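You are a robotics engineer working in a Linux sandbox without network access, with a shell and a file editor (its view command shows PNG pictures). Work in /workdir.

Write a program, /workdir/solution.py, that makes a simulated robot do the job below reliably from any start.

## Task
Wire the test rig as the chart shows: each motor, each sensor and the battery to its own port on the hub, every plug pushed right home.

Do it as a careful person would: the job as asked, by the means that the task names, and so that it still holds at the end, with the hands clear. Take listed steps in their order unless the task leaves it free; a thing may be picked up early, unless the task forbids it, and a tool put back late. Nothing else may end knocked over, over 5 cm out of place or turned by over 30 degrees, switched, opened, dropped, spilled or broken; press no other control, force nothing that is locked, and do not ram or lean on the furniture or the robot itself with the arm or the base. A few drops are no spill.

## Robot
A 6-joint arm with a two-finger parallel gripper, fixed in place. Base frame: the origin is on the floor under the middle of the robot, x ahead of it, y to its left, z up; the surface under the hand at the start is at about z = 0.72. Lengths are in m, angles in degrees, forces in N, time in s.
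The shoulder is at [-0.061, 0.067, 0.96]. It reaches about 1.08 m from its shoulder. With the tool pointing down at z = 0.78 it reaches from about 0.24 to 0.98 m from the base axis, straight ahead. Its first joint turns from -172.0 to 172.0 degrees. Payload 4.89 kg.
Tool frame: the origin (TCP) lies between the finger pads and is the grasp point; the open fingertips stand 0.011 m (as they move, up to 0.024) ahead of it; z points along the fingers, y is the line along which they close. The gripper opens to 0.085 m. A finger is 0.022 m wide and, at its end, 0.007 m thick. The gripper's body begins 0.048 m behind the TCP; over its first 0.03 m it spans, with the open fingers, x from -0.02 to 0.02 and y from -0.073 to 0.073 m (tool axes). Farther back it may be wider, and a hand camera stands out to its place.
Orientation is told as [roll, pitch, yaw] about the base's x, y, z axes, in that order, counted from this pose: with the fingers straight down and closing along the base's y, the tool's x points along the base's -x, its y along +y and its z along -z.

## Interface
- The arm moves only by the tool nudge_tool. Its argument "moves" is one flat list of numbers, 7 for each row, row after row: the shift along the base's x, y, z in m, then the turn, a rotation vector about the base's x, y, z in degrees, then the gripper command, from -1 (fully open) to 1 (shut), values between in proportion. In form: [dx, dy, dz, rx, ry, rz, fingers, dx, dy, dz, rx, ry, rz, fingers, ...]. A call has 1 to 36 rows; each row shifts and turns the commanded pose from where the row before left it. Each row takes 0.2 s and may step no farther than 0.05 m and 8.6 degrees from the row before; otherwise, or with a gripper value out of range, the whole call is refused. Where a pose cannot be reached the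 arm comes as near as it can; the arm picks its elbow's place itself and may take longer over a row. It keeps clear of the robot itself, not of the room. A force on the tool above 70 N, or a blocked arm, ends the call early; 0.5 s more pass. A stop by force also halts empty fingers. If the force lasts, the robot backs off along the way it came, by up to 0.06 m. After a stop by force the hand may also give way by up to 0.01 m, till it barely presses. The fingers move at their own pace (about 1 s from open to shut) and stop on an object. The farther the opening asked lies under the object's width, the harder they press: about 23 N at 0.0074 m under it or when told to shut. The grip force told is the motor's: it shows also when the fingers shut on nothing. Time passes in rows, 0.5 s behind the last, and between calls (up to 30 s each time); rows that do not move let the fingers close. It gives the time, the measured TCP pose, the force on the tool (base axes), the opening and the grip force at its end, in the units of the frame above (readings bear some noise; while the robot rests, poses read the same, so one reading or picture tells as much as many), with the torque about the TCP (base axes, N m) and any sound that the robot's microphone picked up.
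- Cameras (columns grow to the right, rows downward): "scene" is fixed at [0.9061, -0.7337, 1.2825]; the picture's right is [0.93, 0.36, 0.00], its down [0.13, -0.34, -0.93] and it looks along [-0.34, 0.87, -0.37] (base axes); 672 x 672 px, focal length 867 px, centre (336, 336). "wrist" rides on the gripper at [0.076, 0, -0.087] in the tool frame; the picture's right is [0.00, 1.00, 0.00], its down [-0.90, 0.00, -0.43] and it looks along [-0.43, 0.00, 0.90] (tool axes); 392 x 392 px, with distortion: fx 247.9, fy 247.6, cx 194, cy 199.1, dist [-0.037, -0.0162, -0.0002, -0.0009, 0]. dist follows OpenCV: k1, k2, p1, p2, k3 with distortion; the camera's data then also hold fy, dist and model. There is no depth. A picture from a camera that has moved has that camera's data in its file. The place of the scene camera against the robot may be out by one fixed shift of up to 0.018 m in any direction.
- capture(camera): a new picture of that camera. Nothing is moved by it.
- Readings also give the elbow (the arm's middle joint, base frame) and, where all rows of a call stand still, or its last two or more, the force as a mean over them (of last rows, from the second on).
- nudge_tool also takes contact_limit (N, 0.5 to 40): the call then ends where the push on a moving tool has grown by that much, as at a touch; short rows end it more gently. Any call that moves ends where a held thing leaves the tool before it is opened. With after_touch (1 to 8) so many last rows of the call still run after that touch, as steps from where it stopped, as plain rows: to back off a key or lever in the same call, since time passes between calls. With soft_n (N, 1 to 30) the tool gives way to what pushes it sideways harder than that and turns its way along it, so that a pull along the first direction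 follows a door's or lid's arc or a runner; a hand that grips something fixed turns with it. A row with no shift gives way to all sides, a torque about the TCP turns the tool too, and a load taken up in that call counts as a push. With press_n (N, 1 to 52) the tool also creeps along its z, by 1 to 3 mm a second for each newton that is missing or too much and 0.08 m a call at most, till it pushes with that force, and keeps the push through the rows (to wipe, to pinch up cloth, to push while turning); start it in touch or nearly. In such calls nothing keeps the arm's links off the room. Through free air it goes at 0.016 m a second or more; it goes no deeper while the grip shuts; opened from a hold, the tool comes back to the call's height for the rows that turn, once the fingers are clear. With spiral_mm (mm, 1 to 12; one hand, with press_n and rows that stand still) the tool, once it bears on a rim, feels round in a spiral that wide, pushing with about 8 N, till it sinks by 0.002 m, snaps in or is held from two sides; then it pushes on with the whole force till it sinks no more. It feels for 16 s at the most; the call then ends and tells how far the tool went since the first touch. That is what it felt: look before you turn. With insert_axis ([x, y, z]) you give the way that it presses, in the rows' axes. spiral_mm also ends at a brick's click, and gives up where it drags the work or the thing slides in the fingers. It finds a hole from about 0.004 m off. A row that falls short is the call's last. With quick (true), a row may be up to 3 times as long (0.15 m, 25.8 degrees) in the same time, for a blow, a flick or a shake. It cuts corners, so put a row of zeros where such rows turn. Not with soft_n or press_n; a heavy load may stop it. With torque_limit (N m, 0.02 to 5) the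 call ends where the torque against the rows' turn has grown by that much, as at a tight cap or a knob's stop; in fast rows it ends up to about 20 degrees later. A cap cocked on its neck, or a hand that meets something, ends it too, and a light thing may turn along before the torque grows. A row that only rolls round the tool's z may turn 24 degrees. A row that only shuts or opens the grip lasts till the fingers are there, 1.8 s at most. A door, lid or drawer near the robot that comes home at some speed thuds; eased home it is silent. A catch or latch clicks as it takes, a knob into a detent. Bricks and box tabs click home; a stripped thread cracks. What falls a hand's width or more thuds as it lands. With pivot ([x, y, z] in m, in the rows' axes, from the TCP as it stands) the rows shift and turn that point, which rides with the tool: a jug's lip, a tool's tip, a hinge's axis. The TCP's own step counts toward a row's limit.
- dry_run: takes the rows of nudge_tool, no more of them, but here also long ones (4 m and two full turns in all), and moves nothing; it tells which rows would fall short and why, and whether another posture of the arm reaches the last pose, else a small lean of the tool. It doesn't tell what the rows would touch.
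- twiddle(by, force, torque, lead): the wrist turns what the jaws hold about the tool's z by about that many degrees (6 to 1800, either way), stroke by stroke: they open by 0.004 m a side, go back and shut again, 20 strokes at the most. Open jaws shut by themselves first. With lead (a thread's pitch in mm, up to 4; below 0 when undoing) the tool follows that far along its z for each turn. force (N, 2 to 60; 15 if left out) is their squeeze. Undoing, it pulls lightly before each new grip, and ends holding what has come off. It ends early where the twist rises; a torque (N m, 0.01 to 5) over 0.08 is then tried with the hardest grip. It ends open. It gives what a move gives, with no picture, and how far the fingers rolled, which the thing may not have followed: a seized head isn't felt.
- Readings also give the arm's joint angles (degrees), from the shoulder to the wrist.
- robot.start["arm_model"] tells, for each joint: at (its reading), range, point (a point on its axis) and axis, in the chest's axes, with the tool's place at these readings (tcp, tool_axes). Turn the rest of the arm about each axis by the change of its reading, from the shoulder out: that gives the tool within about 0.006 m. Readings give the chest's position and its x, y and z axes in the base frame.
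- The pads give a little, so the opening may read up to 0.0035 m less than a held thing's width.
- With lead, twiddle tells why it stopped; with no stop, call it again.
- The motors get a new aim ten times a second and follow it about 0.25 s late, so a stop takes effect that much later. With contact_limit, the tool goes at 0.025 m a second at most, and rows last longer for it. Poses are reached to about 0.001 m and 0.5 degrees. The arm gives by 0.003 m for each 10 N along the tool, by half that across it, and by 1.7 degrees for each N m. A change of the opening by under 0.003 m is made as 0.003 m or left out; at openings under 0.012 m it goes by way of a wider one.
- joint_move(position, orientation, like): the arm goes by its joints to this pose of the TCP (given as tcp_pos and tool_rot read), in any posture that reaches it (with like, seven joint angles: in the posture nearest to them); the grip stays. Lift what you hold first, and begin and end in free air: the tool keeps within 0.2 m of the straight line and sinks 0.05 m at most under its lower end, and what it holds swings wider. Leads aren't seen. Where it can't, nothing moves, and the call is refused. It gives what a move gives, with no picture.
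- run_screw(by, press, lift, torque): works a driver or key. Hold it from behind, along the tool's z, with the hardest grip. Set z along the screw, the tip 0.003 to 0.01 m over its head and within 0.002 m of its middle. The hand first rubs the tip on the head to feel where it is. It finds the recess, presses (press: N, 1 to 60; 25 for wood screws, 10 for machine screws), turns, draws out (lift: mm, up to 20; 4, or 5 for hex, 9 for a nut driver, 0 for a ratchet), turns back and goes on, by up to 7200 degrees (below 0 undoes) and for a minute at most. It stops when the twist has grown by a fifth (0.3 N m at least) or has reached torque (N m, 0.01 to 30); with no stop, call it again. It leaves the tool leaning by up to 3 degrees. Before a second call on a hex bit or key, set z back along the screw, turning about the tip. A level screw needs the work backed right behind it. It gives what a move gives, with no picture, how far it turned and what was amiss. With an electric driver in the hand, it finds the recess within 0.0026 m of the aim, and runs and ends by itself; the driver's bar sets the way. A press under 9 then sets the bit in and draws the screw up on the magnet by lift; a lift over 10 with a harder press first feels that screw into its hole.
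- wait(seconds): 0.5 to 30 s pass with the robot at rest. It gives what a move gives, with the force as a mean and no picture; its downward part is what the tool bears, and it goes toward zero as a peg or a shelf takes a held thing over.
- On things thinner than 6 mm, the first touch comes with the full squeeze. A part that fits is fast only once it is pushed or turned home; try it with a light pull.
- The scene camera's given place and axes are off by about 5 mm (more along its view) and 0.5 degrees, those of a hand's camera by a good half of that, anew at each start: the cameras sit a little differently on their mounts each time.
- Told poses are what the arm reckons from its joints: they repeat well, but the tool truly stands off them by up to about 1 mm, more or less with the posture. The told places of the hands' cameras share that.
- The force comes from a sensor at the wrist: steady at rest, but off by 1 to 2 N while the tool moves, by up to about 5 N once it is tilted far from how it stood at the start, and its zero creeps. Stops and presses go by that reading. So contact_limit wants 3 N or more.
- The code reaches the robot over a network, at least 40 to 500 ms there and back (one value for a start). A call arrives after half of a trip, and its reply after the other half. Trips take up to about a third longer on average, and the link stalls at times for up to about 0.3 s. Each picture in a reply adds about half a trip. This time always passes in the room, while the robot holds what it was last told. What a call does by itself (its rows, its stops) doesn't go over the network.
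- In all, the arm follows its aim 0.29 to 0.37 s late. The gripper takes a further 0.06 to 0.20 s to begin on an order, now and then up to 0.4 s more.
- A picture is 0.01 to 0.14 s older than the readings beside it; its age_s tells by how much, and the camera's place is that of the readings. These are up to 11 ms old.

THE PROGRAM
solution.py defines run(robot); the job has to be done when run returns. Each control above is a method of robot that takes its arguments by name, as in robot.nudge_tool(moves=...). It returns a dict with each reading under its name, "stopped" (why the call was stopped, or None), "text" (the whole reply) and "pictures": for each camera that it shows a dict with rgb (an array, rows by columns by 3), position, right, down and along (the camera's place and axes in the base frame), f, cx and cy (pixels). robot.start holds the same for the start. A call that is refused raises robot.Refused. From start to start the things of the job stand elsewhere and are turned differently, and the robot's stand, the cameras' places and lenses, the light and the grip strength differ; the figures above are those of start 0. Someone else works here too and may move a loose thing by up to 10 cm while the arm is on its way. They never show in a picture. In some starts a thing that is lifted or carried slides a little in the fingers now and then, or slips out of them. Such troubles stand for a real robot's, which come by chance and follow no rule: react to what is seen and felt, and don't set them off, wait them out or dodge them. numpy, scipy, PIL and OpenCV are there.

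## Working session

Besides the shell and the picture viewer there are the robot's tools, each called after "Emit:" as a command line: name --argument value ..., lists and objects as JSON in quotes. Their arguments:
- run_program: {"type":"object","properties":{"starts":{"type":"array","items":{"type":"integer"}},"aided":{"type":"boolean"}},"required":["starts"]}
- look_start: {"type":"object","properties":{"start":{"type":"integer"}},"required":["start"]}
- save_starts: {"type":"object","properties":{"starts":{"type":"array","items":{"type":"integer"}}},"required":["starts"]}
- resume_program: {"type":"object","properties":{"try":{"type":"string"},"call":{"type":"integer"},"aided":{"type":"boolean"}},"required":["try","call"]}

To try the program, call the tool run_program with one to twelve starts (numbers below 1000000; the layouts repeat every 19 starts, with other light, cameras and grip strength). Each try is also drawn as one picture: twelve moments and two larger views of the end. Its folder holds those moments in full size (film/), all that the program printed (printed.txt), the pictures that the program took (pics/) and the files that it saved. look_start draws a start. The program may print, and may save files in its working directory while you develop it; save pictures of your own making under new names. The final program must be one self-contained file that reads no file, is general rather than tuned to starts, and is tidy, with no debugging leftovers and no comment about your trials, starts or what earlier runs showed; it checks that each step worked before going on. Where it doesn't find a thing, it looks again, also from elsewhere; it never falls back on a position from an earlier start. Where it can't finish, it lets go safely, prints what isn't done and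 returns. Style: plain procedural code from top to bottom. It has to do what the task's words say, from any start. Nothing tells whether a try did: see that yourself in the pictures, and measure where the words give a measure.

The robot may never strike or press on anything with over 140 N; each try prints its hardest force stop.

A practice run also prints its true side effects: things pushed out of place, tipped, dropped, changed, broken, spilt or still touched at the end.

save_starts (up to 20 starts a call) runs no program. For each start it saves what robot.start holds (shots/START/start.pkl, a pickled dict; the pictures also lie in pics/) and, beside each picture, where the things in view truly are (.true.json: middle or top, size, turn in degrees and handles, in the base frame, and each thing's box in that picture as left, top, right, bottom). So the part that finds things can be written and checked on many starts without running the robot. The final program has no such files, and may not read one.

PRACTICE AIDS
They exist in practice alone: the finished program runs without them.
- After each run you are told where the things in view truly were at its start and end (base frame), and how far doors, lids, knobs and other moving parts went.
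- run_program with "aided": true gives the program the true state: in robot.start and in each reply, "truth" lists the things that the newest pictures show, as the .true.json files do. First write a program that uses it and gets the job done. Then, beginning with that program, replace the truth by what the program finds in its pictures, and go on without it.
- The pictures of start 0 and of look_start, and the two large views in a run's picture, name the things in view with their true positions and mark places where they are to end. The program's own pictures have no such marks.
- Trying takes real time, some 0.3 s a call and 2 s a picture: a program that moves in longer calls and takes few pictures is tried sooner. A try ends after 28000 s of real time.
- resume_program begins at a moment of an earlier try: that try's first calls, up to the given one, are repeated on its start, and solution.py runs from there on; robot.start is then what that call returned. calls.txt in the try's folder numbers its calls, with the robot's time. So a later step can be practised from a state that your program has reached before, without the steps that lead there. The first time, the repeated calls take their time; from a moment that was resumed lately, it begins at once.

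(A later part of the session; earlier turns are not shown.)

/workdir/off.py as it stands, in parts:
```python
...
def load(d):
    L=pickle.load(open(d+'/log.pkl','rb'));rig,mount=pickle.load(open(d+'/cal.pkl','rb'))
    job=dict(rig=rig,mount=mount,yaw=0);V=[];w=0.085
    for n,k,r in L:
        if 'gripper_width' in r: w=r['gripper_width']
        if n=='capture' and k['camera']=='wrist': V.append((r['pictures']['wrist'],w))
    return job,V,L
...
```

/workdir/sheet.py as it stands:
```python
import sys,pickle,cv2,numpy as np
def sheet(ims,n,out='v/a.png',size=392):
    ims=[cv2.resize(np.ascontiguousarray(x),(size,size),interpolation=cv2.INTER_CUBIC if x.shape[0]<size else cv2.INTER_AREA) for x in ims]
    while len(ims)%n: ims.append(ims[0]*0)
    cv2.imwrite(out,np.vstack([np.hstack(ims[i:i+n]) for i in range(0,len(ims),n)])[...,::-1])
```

Emit:
run_program --starts '[0]' --aided true

```text
start 0: the program ran to its end; ended at 114 s after 88 calls; force stops 0; side effects: none; picture: runs/007_start0/film.png
truly, at the start (base frame, m): blue lead middle [0.256, 0.481, 0.723]; blue plug middle [0.284, 0.605, 0.727], turned -24.0 degrees; blue plug middle [0.33, 0.585, 0.727], turned -24.0 degrees; blue lead middle [0.336, 0.407, 0.723]; blue plug middle [0.394, 0.52, 0.727], turned -39.0 degrees; blue plug middle [0.433, 0.488, 0.727], turned -39.0 degrees; blue lead middle [0.379, 0.288, 0.725]; blue plug middle [0.435, 0.407, 0.727], turned -36.0 degrees; blue plug middle [0.469, 0.371, 0.727], turned -39.0 degrees; red lead middle [0.433, 0.375, 0.728]; red plug middle [0.539, 0.438, 0.727], turned -72.0 degrees; red plug middle [0.555, 0.391, 0.727], turned -71.0 degrees; yellow lead middle [0.44, 0.232, 0.724]; yellow plug middle [0.533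, 0.314, 0.727], turned -60.0 degrees; yellow plug middle [0.559, 0.272, 0.727], turned -61.0 degrees; yellow lead middle [0.668, 0.118, 0.725]
truly, at the end (base frame, m): blue lead middle [0.371, 0.437, 0.731]; blue plug middle [0.288, 0.604, 0.727], turned 16.0 degrees; blue plug middle [0.536, 0.448, 0.751], turned -45.0 degrees; blue lead middle [0.399, 0.408, 0.729]; blue plug middle [0.516, 0.477, 0.752], turned -45.0 degrees; blue plug middle [0.443, 0.493, 0.727], turned -10.0 degrees; blue lead middle [0.376, 0.291, 0.724]; blue plug middle [0.435, 0.407, 0.727], turned -36.0 degrees; blue plug middle [0.469, 0.37, 0.727], turned -37.0 degrees; red lead middle [0.458, 0.365, 0.736]; red plug middle [0.539, 0.438, 0.727], turned -72.0 degrees; red plug middle [0.586, 0.402, 0.752], turned -45.0 degrees; yellow lead middle [0.419, 0.225, 0.724]; yellow plug middle [0.527, 0.311, 0.727], turned -58.0 degrees; yellow plug middle [0.528, 0.254, 0.727], turned -56.0 degrees; yellow lead middle [0.668, 0.118, 0.725]
0.71 -2.4 ] M [-0.01 -0.13 -0.02] [-0.1, -0.5, 44.9] 0.0179 21.8 []
  pull p [-16.75 101.7  773.5 ] F [ 7.99  0.77 -2.2 ] M [-0.04 -0.09  0.01] [0.0, -0.5, 45.0] 0.0179 22.8 []
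  pull p [-21.42 102.12 773.7 ] F [ 2.62 -0.21 -0.6 ] M [ 0.02 -0.06 -0.01] [0.0, -0.2, 45.0] 0.0179 22.6 []
  pull p [-24.04 101.77 773.5 ] F [-0.71 -0.14 -0.4 ] M [ 0.05 -0.04  0.  ] [0.0, 0.0, 45.0] 0.0179 22.8 ['heard: pop']
  pull p [-25.31 101.21 773.8 ] F [-0.35 -0.21 -0.5 ] M [ 0.04 -0.04  0.  ] [0.0, -0.1, 45.0] 0.0179 22.7 []
  pull p [-27.29 102.34 773.7 ] F [ 0.14 -0.28 -0.6 ] M [0.05 0.02 0.  ] [0.0, -0.1, 45.0] 0.0179 22.6 []
again p [-13.15 101.76 773.8 ] F [-10.82  -0.49   1.9 ] M [0.02 0.09 0.  ] [-0.1, 0.5, 45.0] 0.0179 23.0 ['heard: snap']
relax p [-13.15 101.76 773.8 ] F [-8.7  -0.63  1.  ] M [0.03 0.07 0.01] [-0.1, 0.4, 45.0] 0.0179 22.6 []
open p [-13.01 102.05 774.  ] F [-0.28  1.27  0.6 ] M [ 0.02 -0.09  0.01] [0.0, 0.5, 45.1] 0.0255 0.1 ['mean force: [-0.99, 0.15, 0.19]']
truth [0.555, 0.391, 0.727] 19.0 90 [0.72, 0.735]
down p [-46.53  12.63 745.8 ] F [-0.14 -0.28  0.3 ] M [ 0.02 -0.04  0.  ] [-0.1, -0.3, 19.2] 0.0339 0.0 []
shut p [-46.53  12.63 745.9 ] F [-0.07 -0.21  0.6 ] M [ 0.02 -0.02  0.  ] [-0.1, -0.3, 19.2] 0.0179 23.3 ['mean force: [0.06, -0.14, 0.37]']
pre p [-31.34  -0.04 770.1 ] F [-0.5  -0.21 -0.3 ] M [ 0.03 -0.07  0.  ] [0.0, 0.0, 45.2] 0.0179 23.4 []
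touch p [-21.79  -0.12 770.5 ] F [-2.05 -0.49 -0.7 ] M [ 0.1  -0.04  0.  ] [0.0, 0.0, 45.2] 0.0179 22.7 ["stopped in row 6: the force on the tool changed by as much as was asked; the commanded pose now lies on the row's line, as far along as the tool got"]
  more p [-21.44  -0.19 770.5 ] F [-6.93 -0.56  0.8 ] M [ 0.04  0.03 -0.01] [0.0, 0.3, 45.1] 0.0179 22.6 []
  more p [-20.1    0.02 770.4 ] F [-9.62  0.86  1.8 ] M [0.04 0.08 0.02] [0.0, 0.4, 45.2] 0.0179 22.9 []
  more p [-19.39  -0.12 770.4 ] F [-12.8    2.06   2.7 ] M [0.02 0.08 0.03] [0.1, 0.5, 45.2] 0.0179 23.3 []
  more p [-16.14  -0.13 770.3 ] F [-8.34  0.71  1.5 ] M [0.06 0.06 0.01] [0.0, 0.3, 45.2] 0.0179 22.6 ['heard: snap']
truth [0.559, 0.272, 0.727] 29.0 90 [0.72, 0.735]
pinch p [-161.29  -63.36  745.7 ] F [-0.57 -0.14  0.3 ] M [ 0.03 -0.08  0.  ] [0.0, -0.2, 29.1] 0.0028 22.5 ['mean force: [-0.14, -0.51, 0.36]']
pulled p [-199.32  -52.72  747.5 ] F [ 0.21 -0.21  0.2 ] M [0.01 0.01 0.01] [0.0, -0.2, 29.1] 0.0028 22.6 []
lifted p [-198.83  -52.65  787.9 ] F [-0.07 -0.07 -0.6 ] M [-0.01 -0.03  0.  ] [0.0, -0.2, 29.1] 0.0028 22.1 []
```

```bash
cd /workdir; d=$(ls -d runs/* | tail -1); sed "s/'mean force: [^']*'//; s/M \[[^]]*\]//" $d/printed.txt | cut -c1-300 | head -32; python3 -c "
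from sheet import *
L=pickle.load(open('$d/log.pkl','rb'))
im=[list(c['pictures'].values())[0]['rgb'] for r,c in L];print(len(im))
w=lambda i:np.rot90(im[i],2);z=lambda i:w(i)[70:270,96:296]
sheet([z(1),z(3),z(7),z(8),z(9),z(-6),z(-5),z(-4),im[-3][250:550,200:500],im[-1][250:550,200:500]],5)"
```

```text
table p [-161.88  397.54  743.8 ] F [-0.14  0.28  0.7 ]  [-0.1, -0.2, 44.8] 0.0263 0.0 ["stopped in row 7: the force on the tool changed by as much as was asked; the commanded pose now lies on the row's line, as far along as the tool got"]
down p [-68.97 309.   745.4 ] F [0.   0.28 0.1 ]  [0.2, 0.0, 65.8] 0.0344 0.0 []
shut p [-69.04 308.92 745.4 ] F [0.07 0.07 0.  ]  [0.2, 0.0, 65.8] 0.0179 22.9 []
pre p [-31.84  69.54 771.9 ] F [ 0.28 -0.14 -0.2 ]  [-0.1, 0.1, 45.4] 0.0179 22.8 []
spiral p [-17.42  67.54 771.2 ] F [-2.62 -0.35  0.3 ]  [0.4, 3.5, 45.5] 0.0179 22.8 [, 'the tool went since the first touch: [0.0081, 0.0047, -0.0001]', 'stopped in row 3: it sank and bears again, or is held from two sides; the commanded pose is now the measured one']
7.0
relax p [-17.56  67.54 771.1 ] F [ 1.98 -1.7  -0.6 ]  [0.3, 3.2, 45.5] 0.0179 22.9 []
open p [-18.48  67.62 771.3 ] F [-0.35 -0.49 -0.2 ]  [0.6, 3.7, 45.5] 0.0241 0.0 []
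truth [0.394, 0.52, 0.727] 51.0 90 [0.72, 0.735]
truth [0.394, 0.52, 0.727] 51.0 90 [0.72, 0.735]
down p [-68.91 217.78 749.4 ] F [-0.21  0.35  0.3 ]  [0.0, 0.4, 50.9] 0.0339 0.1 []
shut p [-68.91 217.78 749.4 ] F [-0.28  0.14  0.6 ]  [0.0, 0.4, 50.9] 0.0179 23.5 []
pre p [-31.18 102.27 773.8 ] F [-0.07 -0.07 -0.5 ]  [0.2, 0.0, 45.0] 0.0179 23.0 []
touch p [-20.78 101.91 773.7 ] F [ 2.05 -0.07 -1.  ]  [0.1, 0.2, 44.9] 0.0179 23.0 ["stopped in row 6: the force on the tool changed by as much as was asked; the commanded pose now lies on the row's line, as far along as the tool got"]
  more p [-20.5  101.77 773.6 ] F [-2.97  0.29 -0.1 ]  [0.0, 0.1, 45.0] 0.0179 22.6 []
  more p [-19.72 101.98 773.8 ] F [-5.16 -0.63  0.5 ]  [-0.1, 0.2, 45.0] 0.0179 22.8 []
  more p [-18.59 101.7  773.8 ] F [-8.91  0.43  1.6 ]  [0.0, 0.4, 45.0] 0.0179 23.0 []
  more p [-17.67 102.19 773.8 ] F [-12.45  -0.84   2.  ]  [-0.1, 0.6, 44.9] 0.0179 22.9 []
  more p [-14.21 101.84 773.9 ] F [-8.2   0.43  0.3 ]  [0.0, 0.4, 45.0] 0.0179 23.5 ['heard: snap']
  pull p [-14.35 101.84 773.8 ] F [-0.99  0.28 -0.4 ]  [0.0, 0.0, 45.0] 0.0179 23.3 []
  pull p [-14.42 101.91 773.7 ] F [ 2.54 -0.71 -1.1 ]  [-0.1, -0.2, 44.9] 0.0179 22.3 []
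  pull p [-15.13 101.77 773.4 ] F [ 7.78 -0.71 -2.4 ]  [-0.1, -0.5, 44.9] 0.0179 21.8 []
  pull p [-16.75 101.7  773.5 ] F [ 7.99  0.77 -2.2 ]  [0.0, -0.5, 45.0] 0.0179 22.8 []
  pull p [-21.42 102.12 773.7 ] F [ 2.62 -0.21 -0.6 ]  [0.0, -0.2, 45.0] 0.0179 22.6 []
  pull p [-24.04 101.77 773.5 ] F [-0.71 -0.14 -0.4 ]  [0.0, 0.0, 45.0] 0.0179 22.8 ['heard: pop']
  pull p [-25.31 101.21 773.8 ] F [-0.35 -0.21 -0.5 ]  [0.0, -0.1, 45.0] 0.0179 22.7 []
  pull p [-27.29 102.34 773.7 ] F [ 0.14 -0.28 -0.6 ]  [0.0, -0.1, 45.0] 0.0179 22.6 []
again p [-13.15 101.76 773.8 ] F [-10.82  -0.49   1.9 ]  [-0.1, 0.5, 45.0] 0.0179 23.0 ['heard: snap']
relax p [-13.15 101.76 773.8 ] F [-8.7  -0.63  1.  ]  [-0.1, 0.4, 45.0] 0.0179 22.6 []
open p [-13.01 102.05 774.  ] F [-0.28  1.27  0.6 ]  [0.0, 0.5, 45.1] 0.0255 0.1 []
truth [0.555, 0.391, 0.727] 19.0 90 [0.72, 0.735]
down p [-46.53  12.63 745.8 ] F [-0.14 -0.28  0.3 ]  [-0.1, -0.3, 19.2] 0.0339 0.0 []
20
```

View /workdir/v/a.png

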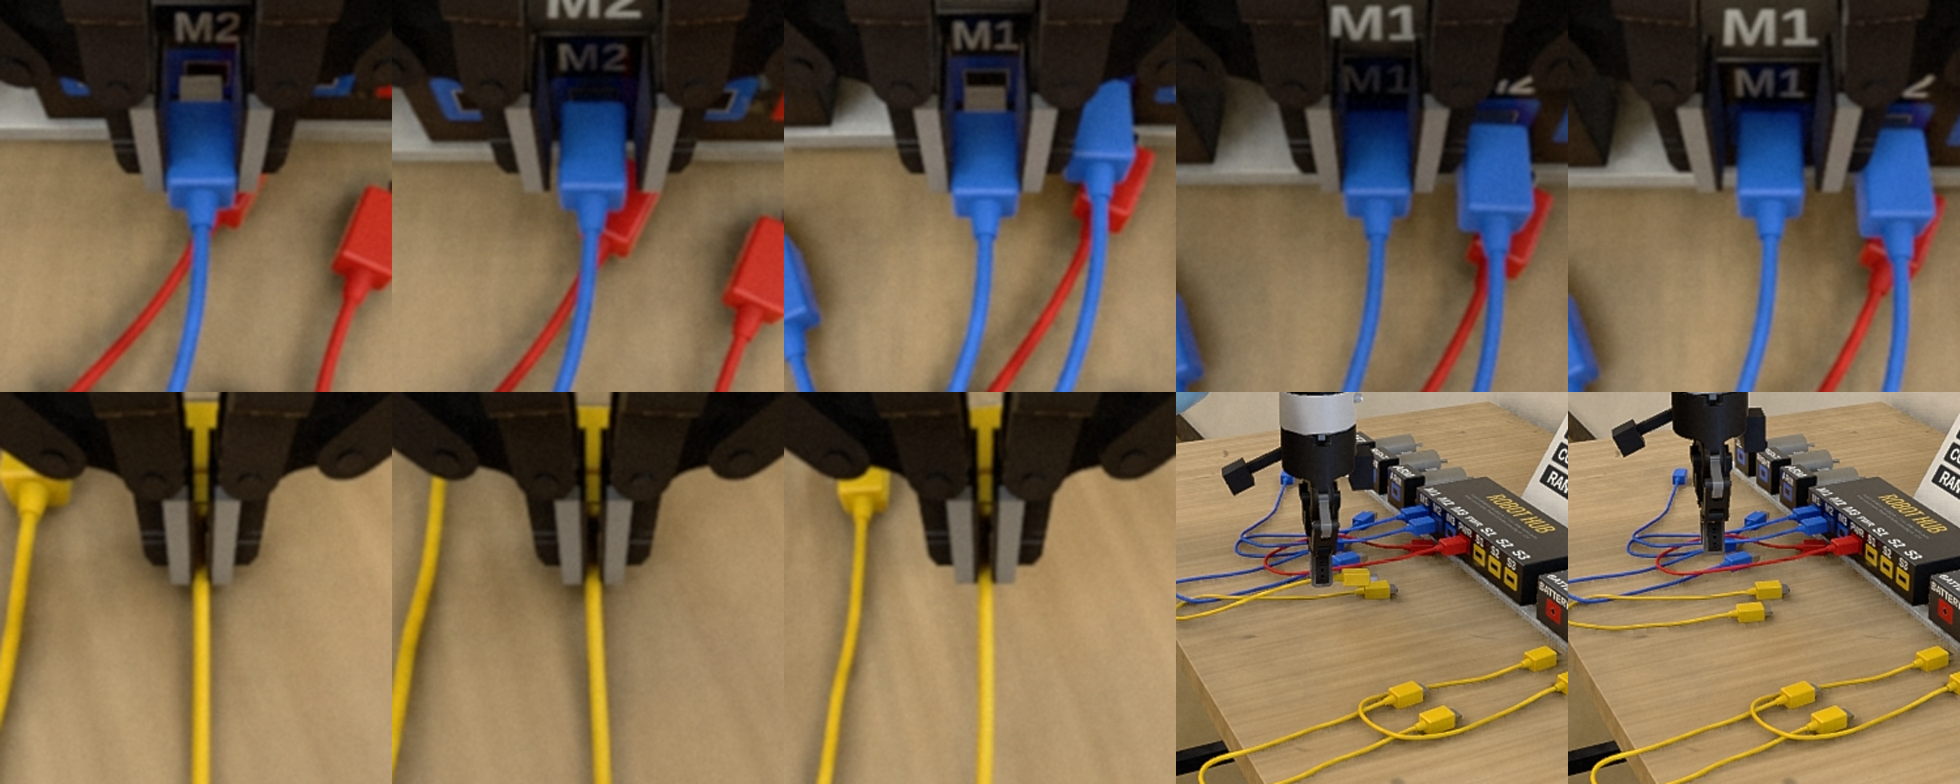

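```bash
cd /workdir; ls; ls src runs; cat src/p0_head.py src/p1_motion.py src/p2_camera.py
```

```text
a1.py
a2.py
a3.py
a4.py
a5.py
a6.py
a7.py
cal0.pkl
exp_base.py
off.py
pics
runs
sheet.py
shots
solution.py
src
start0
v
runs:
002_start0
003_start0
004_start0
005_start0
006_start0
006_start1
006_start12
006_start13
006_start15
006_start2
006_start4
006_start9
007_start0

src:
dbg_tail.py
p0_head.py
p1_motion.py
p2_camera.py
p3_rig.py
p4_map.py
x_collect.py
"""Wire the test rig as its chart shows.

The hand camera is calibrated on the rig's ports and the chart is read. Then,
lead by lead, the loose plugs are found and their cables traced, and each plug
is picked up from above and pushed level into its port until it snaps home.

All planning is done in the rig's frame: the origin lies on the table under the
hub's PWR port, x points into the ports, y to the left and z up (m, degrees).
"""
import itertools

import cv2
import numpy as np
from scipy import ndimage
from scipy.optimize import least_squares, linear_sum_assignment
from scipy.spatial.transform import Rotation

BLUE, RED, YELLOW = 0, 1, 2
COLOUR_NAMES = ("blue", "red", "yellow")

# The rig's ports from left to right: place along the rig, colour.
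PORTS = {
    "LEFT": (0.332, BLUE), "RIGHT": (0.257, BLUE), "ARM": (0.182, BLUE),
    "M1": (0.102, BLUE), "M2": (0.068, BLUE), "M3": (0.034, BLUE), "PWR": (0.0, RED),
    "S1": (-0.034, YELLOW), "S2": (-0.068, YELLOW), "S3": (-0.102, YELLOW),
    "BATTERY": (-0.185, RED), "TOUCH": (-0.260, YELLOW), "COLOUR": (-0.322, YELLOW), "RANGE": (-0.384, YELLOW),
}
DEVICES = ("LEFT", "RIGHT", "ARM", "BATTERY", "TOUCH", "COLOUR", "RANGE")
TABLE_Z = 0.72
PORT_Z = 0.032
BEZEL = (0.026, 0.020)
HOLES = ((0.014, 0.010), (0.0066, 0.0066), (0.017, 0.007))

BODY = np.array([0.028, 0.018, 0.015])      # a plug's body: length, width, height
NOSE = (0.012, 0.009, 0.009)                # by colour
RELIEF = 0.009

FULL_OPEN = 0.085
TOOL_DOWN = np.diag([-1.0, 1.0, -1.0])


def turn(yaw=0.0, pitch=0.0, roll=0.0):
    return Rotation.from_euler("xyz", [roll, pitch, yaw], degrees=True).as_matrix()


def heading(yaw):
    return np.array([np.cos(np.radians(yaw)), np.sin(np.radians(yaw)), 0.0])


def wrap(angle):
    return (angle + 180.0) % 360.0 - 180.0


def port_place(name):
    return np.array([0.0, PORTS[name][0], PORT_Z])


# ---------------------------------------------------------------- moving the arm

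def rig_frame(job):
    """The rig's origin and axes in the base frame."""
    return job["rig"][:3], turn(job["rig"][3])


def tool_pose(job):
    """The measured place and turn of the tool in the rig's frame."""
    origin, axes = rig_frame(job)
    roll, pitch, yaw = job["reply"]["tool_rot"]
    return (np.array(job["reply"]["tcp_pos"]) - origin) @ axes, axes.T @ turn(yaw, pitch, roll)


def tool_yaw(job):
    """The tool's yaw in the rig's frame, counted on through half turns."""
    axes = tool_pose(job)[1]
    return job["yaw"] + wrap(np.degrees(np.arctan2(axes[1, 0], axes[0, 0])) - job["yaw"])


def tool_force(job):
    return np.array(job["reply"]["contact_force"]) @ rig_frame(job)[1]


def take_reply(job, reply, aim=None):
    """Keeps a reply and the commanded pose, which after a stop is the measured one."""
    job["reply"] = reply
    if aim is None or reply["stopped"]:
        roll, pitch, yaw = reply["tool_rot"]
        aim = np.array(reply["tcp_pos"]), turn(yaw, pitch, roll)
    job["aim"] = aim
    return not reply["stopped"]


def move(job, place, yaw=0.0, pitch=0.0, roll=0.0, width=None, step=0.04, rest=0, **options):
    """Moves in a straight line to a pose in the rig's frame; False if the arm was stopped."""
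    origin, axes = rig_frame(job)
    if width is not None:
        job["width"] = width
    grip = float(np.clip(1.0 - 2.0 * job["width"] / FULL_OPEN, -1.0, 1.0))
    here, facing = job["aim"]
    there = origin + axes @ np.asarray(place, float)
    seen = axes.T @ facing
    start = np.array([tool_yaw(job), -np.degrees(np.arcsin(seen[2, 0])), np.degrees(np.arctan2(seen[2, 1], seen[2, 2]))])
    start[0] += wrap(np.degrees(np.arctan2(seen[1, 0], seen[0, 0])) - start[0])
    change = np.array([yaw, pitch, roll]) - start
    count = int(max(1, np.ceil(np.linalg.norm(there - here) / step), np.ceil(np.abs(change).sum() / 8.0)))
    poses = [(here + (there - here) * i / count, axes @ turn(*(start + change * i / count)))
             for i in list(range(1, count + 1)) + [count] * rest]
    for first in range(0, len(poses), 36):
        rows = []
        for point, axes_next in poses[first:first + 36]:
            spin = Rotation.from_matrix(axes_next @ facing.T).as_rotvec(degrees=True)
            rows += [*(point - here), *spin, grip]
            here, facing = point, axes_next
        done = take_reply(job, job["robot"].nudge_tool(moves=[float(v) for v in rows], **options), (here, facing))
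        job["yaw"] = start[0] + change[0] * min(1.0, (first + 36) / count)
        if not done:
            return False
    return True


def shift(job, by, width=None, step=0.02, rest=0, **options):
    """Shifts the commanded pose without turning it; False if the arm was stopped."""
    if width is not None:
        job["width"] = width
    grip = float(np.clip(1.0 - 2.0 * job["width"] / FULL_OPEN, -1.0, 1.0))
    by = rig_frame(job)[1] @ np.asarray(by, float)
    count = int(np.clip(np.ceil(np.linalg.norm(by) / step), 1, 36 - rest))
    rows = [*(by / count), 0, 0, 0, grip] * count + [0, 0, 0, 0, 0, 0, grip] * rest
    reply = job["robot"].nudge_tool(moves=[float(v) for v in rows], **options)
    return take_reply(job, reply, (job["aim"][0] + by, job["aim"][1]))


def set_grip(job, width):
    shift(job, (0, 0, 0), width=width)
    return job["reply"]["gripper_width"]


# ---------------------------------------------------------------- pictures

def make_view(picture, on_hand, opening=FULL_OPEN):
    """A picture with how blue, red and yellow each pixel is (about 1 on a plug, 0 on wood)."""
    rgb = cv2.GaussianBlur(picture["rgb"].astype(np.float32), (0, 0), 0.6)
    red, green, blue = cv2.split(rgb)
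    warmth = (green - blue) / (green + 15)
    flush = (red - green) / (red + 20)
    wood = (red > 45) & (warmth > 0.05) & (warmth < 0.55) & (flush > 0) & (flush < 0.33)
    wood_warmth = float(np.median(warmth[wood])) if wood.any() else 0.25
    wood_flush = float(np.median(flush[wood])) if wood.any() else 0.15
    ground = cv2.morphologyEx(cv2.GaussianBlur(warmth, (0, 0), 2), cv2.MORPH_OPEN, np.ones((75, 75), np.uint8))
    ground = np.maximum(ground, wood_warmth)
    tints = [((blue - red) / (blue + 20) + 0.05) / 0.6,
             (flush - wood_flush) / (0.66 - wood_flush),
             (warmth - ground) / np.maximum(0.80 - ground, 0.25) * np.clip((0.48 - flush) / 0.12, 0, 1)]
    return dict(picture, smooth=rgb, tint=np.clip(np.dstack(tints), 0, 1.2).astype(np.float32),
                contrast=(blue - red, red - green, green - blue / (1 - 0.8 * wood_warmth)),
                on_hand=on_hand, opening=opening)


def look(job, camera="wrist"):
    picture = job["robot"].capture(camera=camera)["pictures"][camera]
    return make_view(picture, camera == "wrist", job["reply"]["gripper_width"])


def camera_pose(job, view):
    """A view's place and axes (right, down, along) in the rig's frame."""
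    place = np.array(view["position"], float)
    axes = np.column_stack([view["right"], view["down"], view["along"]])
    if view["on_hand"]:
        place = place + axes @ job["mount"][:3]
        axes = axes @ Rotation.from_rotvec(job["mount"][3:]).as_matrix()
    origin, rig_axes = rig_frame(job)
    return (place - origin) @ rig_axes, rig_axes.T @ axes


def project(job, view, points):
    """Pixels of points in the rig's frame; far outside the picture for those out of sight."""
    place, axes = camera_pose(job, view)
    local = (points - place) @ axes
    depth = np.maximum(local[..., 2], 1e-3)
    x, y = local[..., 0] / depth, local[..., 1] / depth
    k1, k2, p1, p2 = view.get("dist", (0, 0, 0, 0))[:4]
    r2 = np.minimum(x * x + y * y, 1.6)
    gain = 1 + k1 * r2 + k2 * r2 * r2
    x, y = x * gain + 2 * p1 * x * y + p2 * (r2 + 2 * x * x), y * gain + p1 * (r2 + 2 * y * y) + 2 * p2 * x * y
    pixels = np.stack([view["cx"] - 0.5 + view["f"] * x, view["cy"] - 0.5 + view.get("fy", view["f"]) * y], -1)
    return np.where(local[..., 2:] > 0.02, np.clip(pixels, -9999, 9999), -9999.0)


def point_at_height(job, view, pixel, height):
    place, axes = camera_pose(job, view)
    matrix = np.array([[view["f"], 0, view["cx"] - 0.5], [0, view.get("fy", view["f"]), view["cy"] - 0.5], [0, 0, 1]])
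    flat = cv2.undistortPoints(np.array([[pixel]], float), matrix, np.array(view.get("dist", [0.0] * 5), float))
    ray = axes @ np.append(flat.ravel(), 1.0)
    return place + ray * (height - place[2]) / min(ray[2], -1e-3)


def sample(image, pixels):
    """Bilinear samples of an image at an array of pixels; 0 outside."""
    flat = pixels.reshape(-1, 2).astype(np.float32)
    rows = -(-len(flat) // 1024)
    grid = np.zeros((rows * 1024, 2), np.float32)
    grid[:len(flat)] = flat
    values = cv2.remap(image, grid.reshape(rows, 1024, 2), None, cv2.INTER_LINEAR)
    return values.reshape(rows * 1024, -1)[:len(flat)].reshape(pixels.shape[:-1] + image.shape[2:])


def in_sight(view, pixels):
    """Which pixels lie in the picture and are not hidden by the gripper."""
    rows, columns = view["rgb"].shape[:2]
    u, v = pixels[..., 0], pixels[..., 1]
    inside = (u > 1) & (u < columns - 2) & (v > 1) & (v < rows - 2)
    if not view["on_hand"]:
        return inside
    gap = view["f"] * view["opening"] / 2 / 0.145 - 8
    tips = view["cy"] + 12 + 16 * (view["opening"] / FULL_OPEN) ** 2
    return inside & ((v < tips) | ((np.abs(u - view["cx"]) < gap) & (v < rows - 60)))
```

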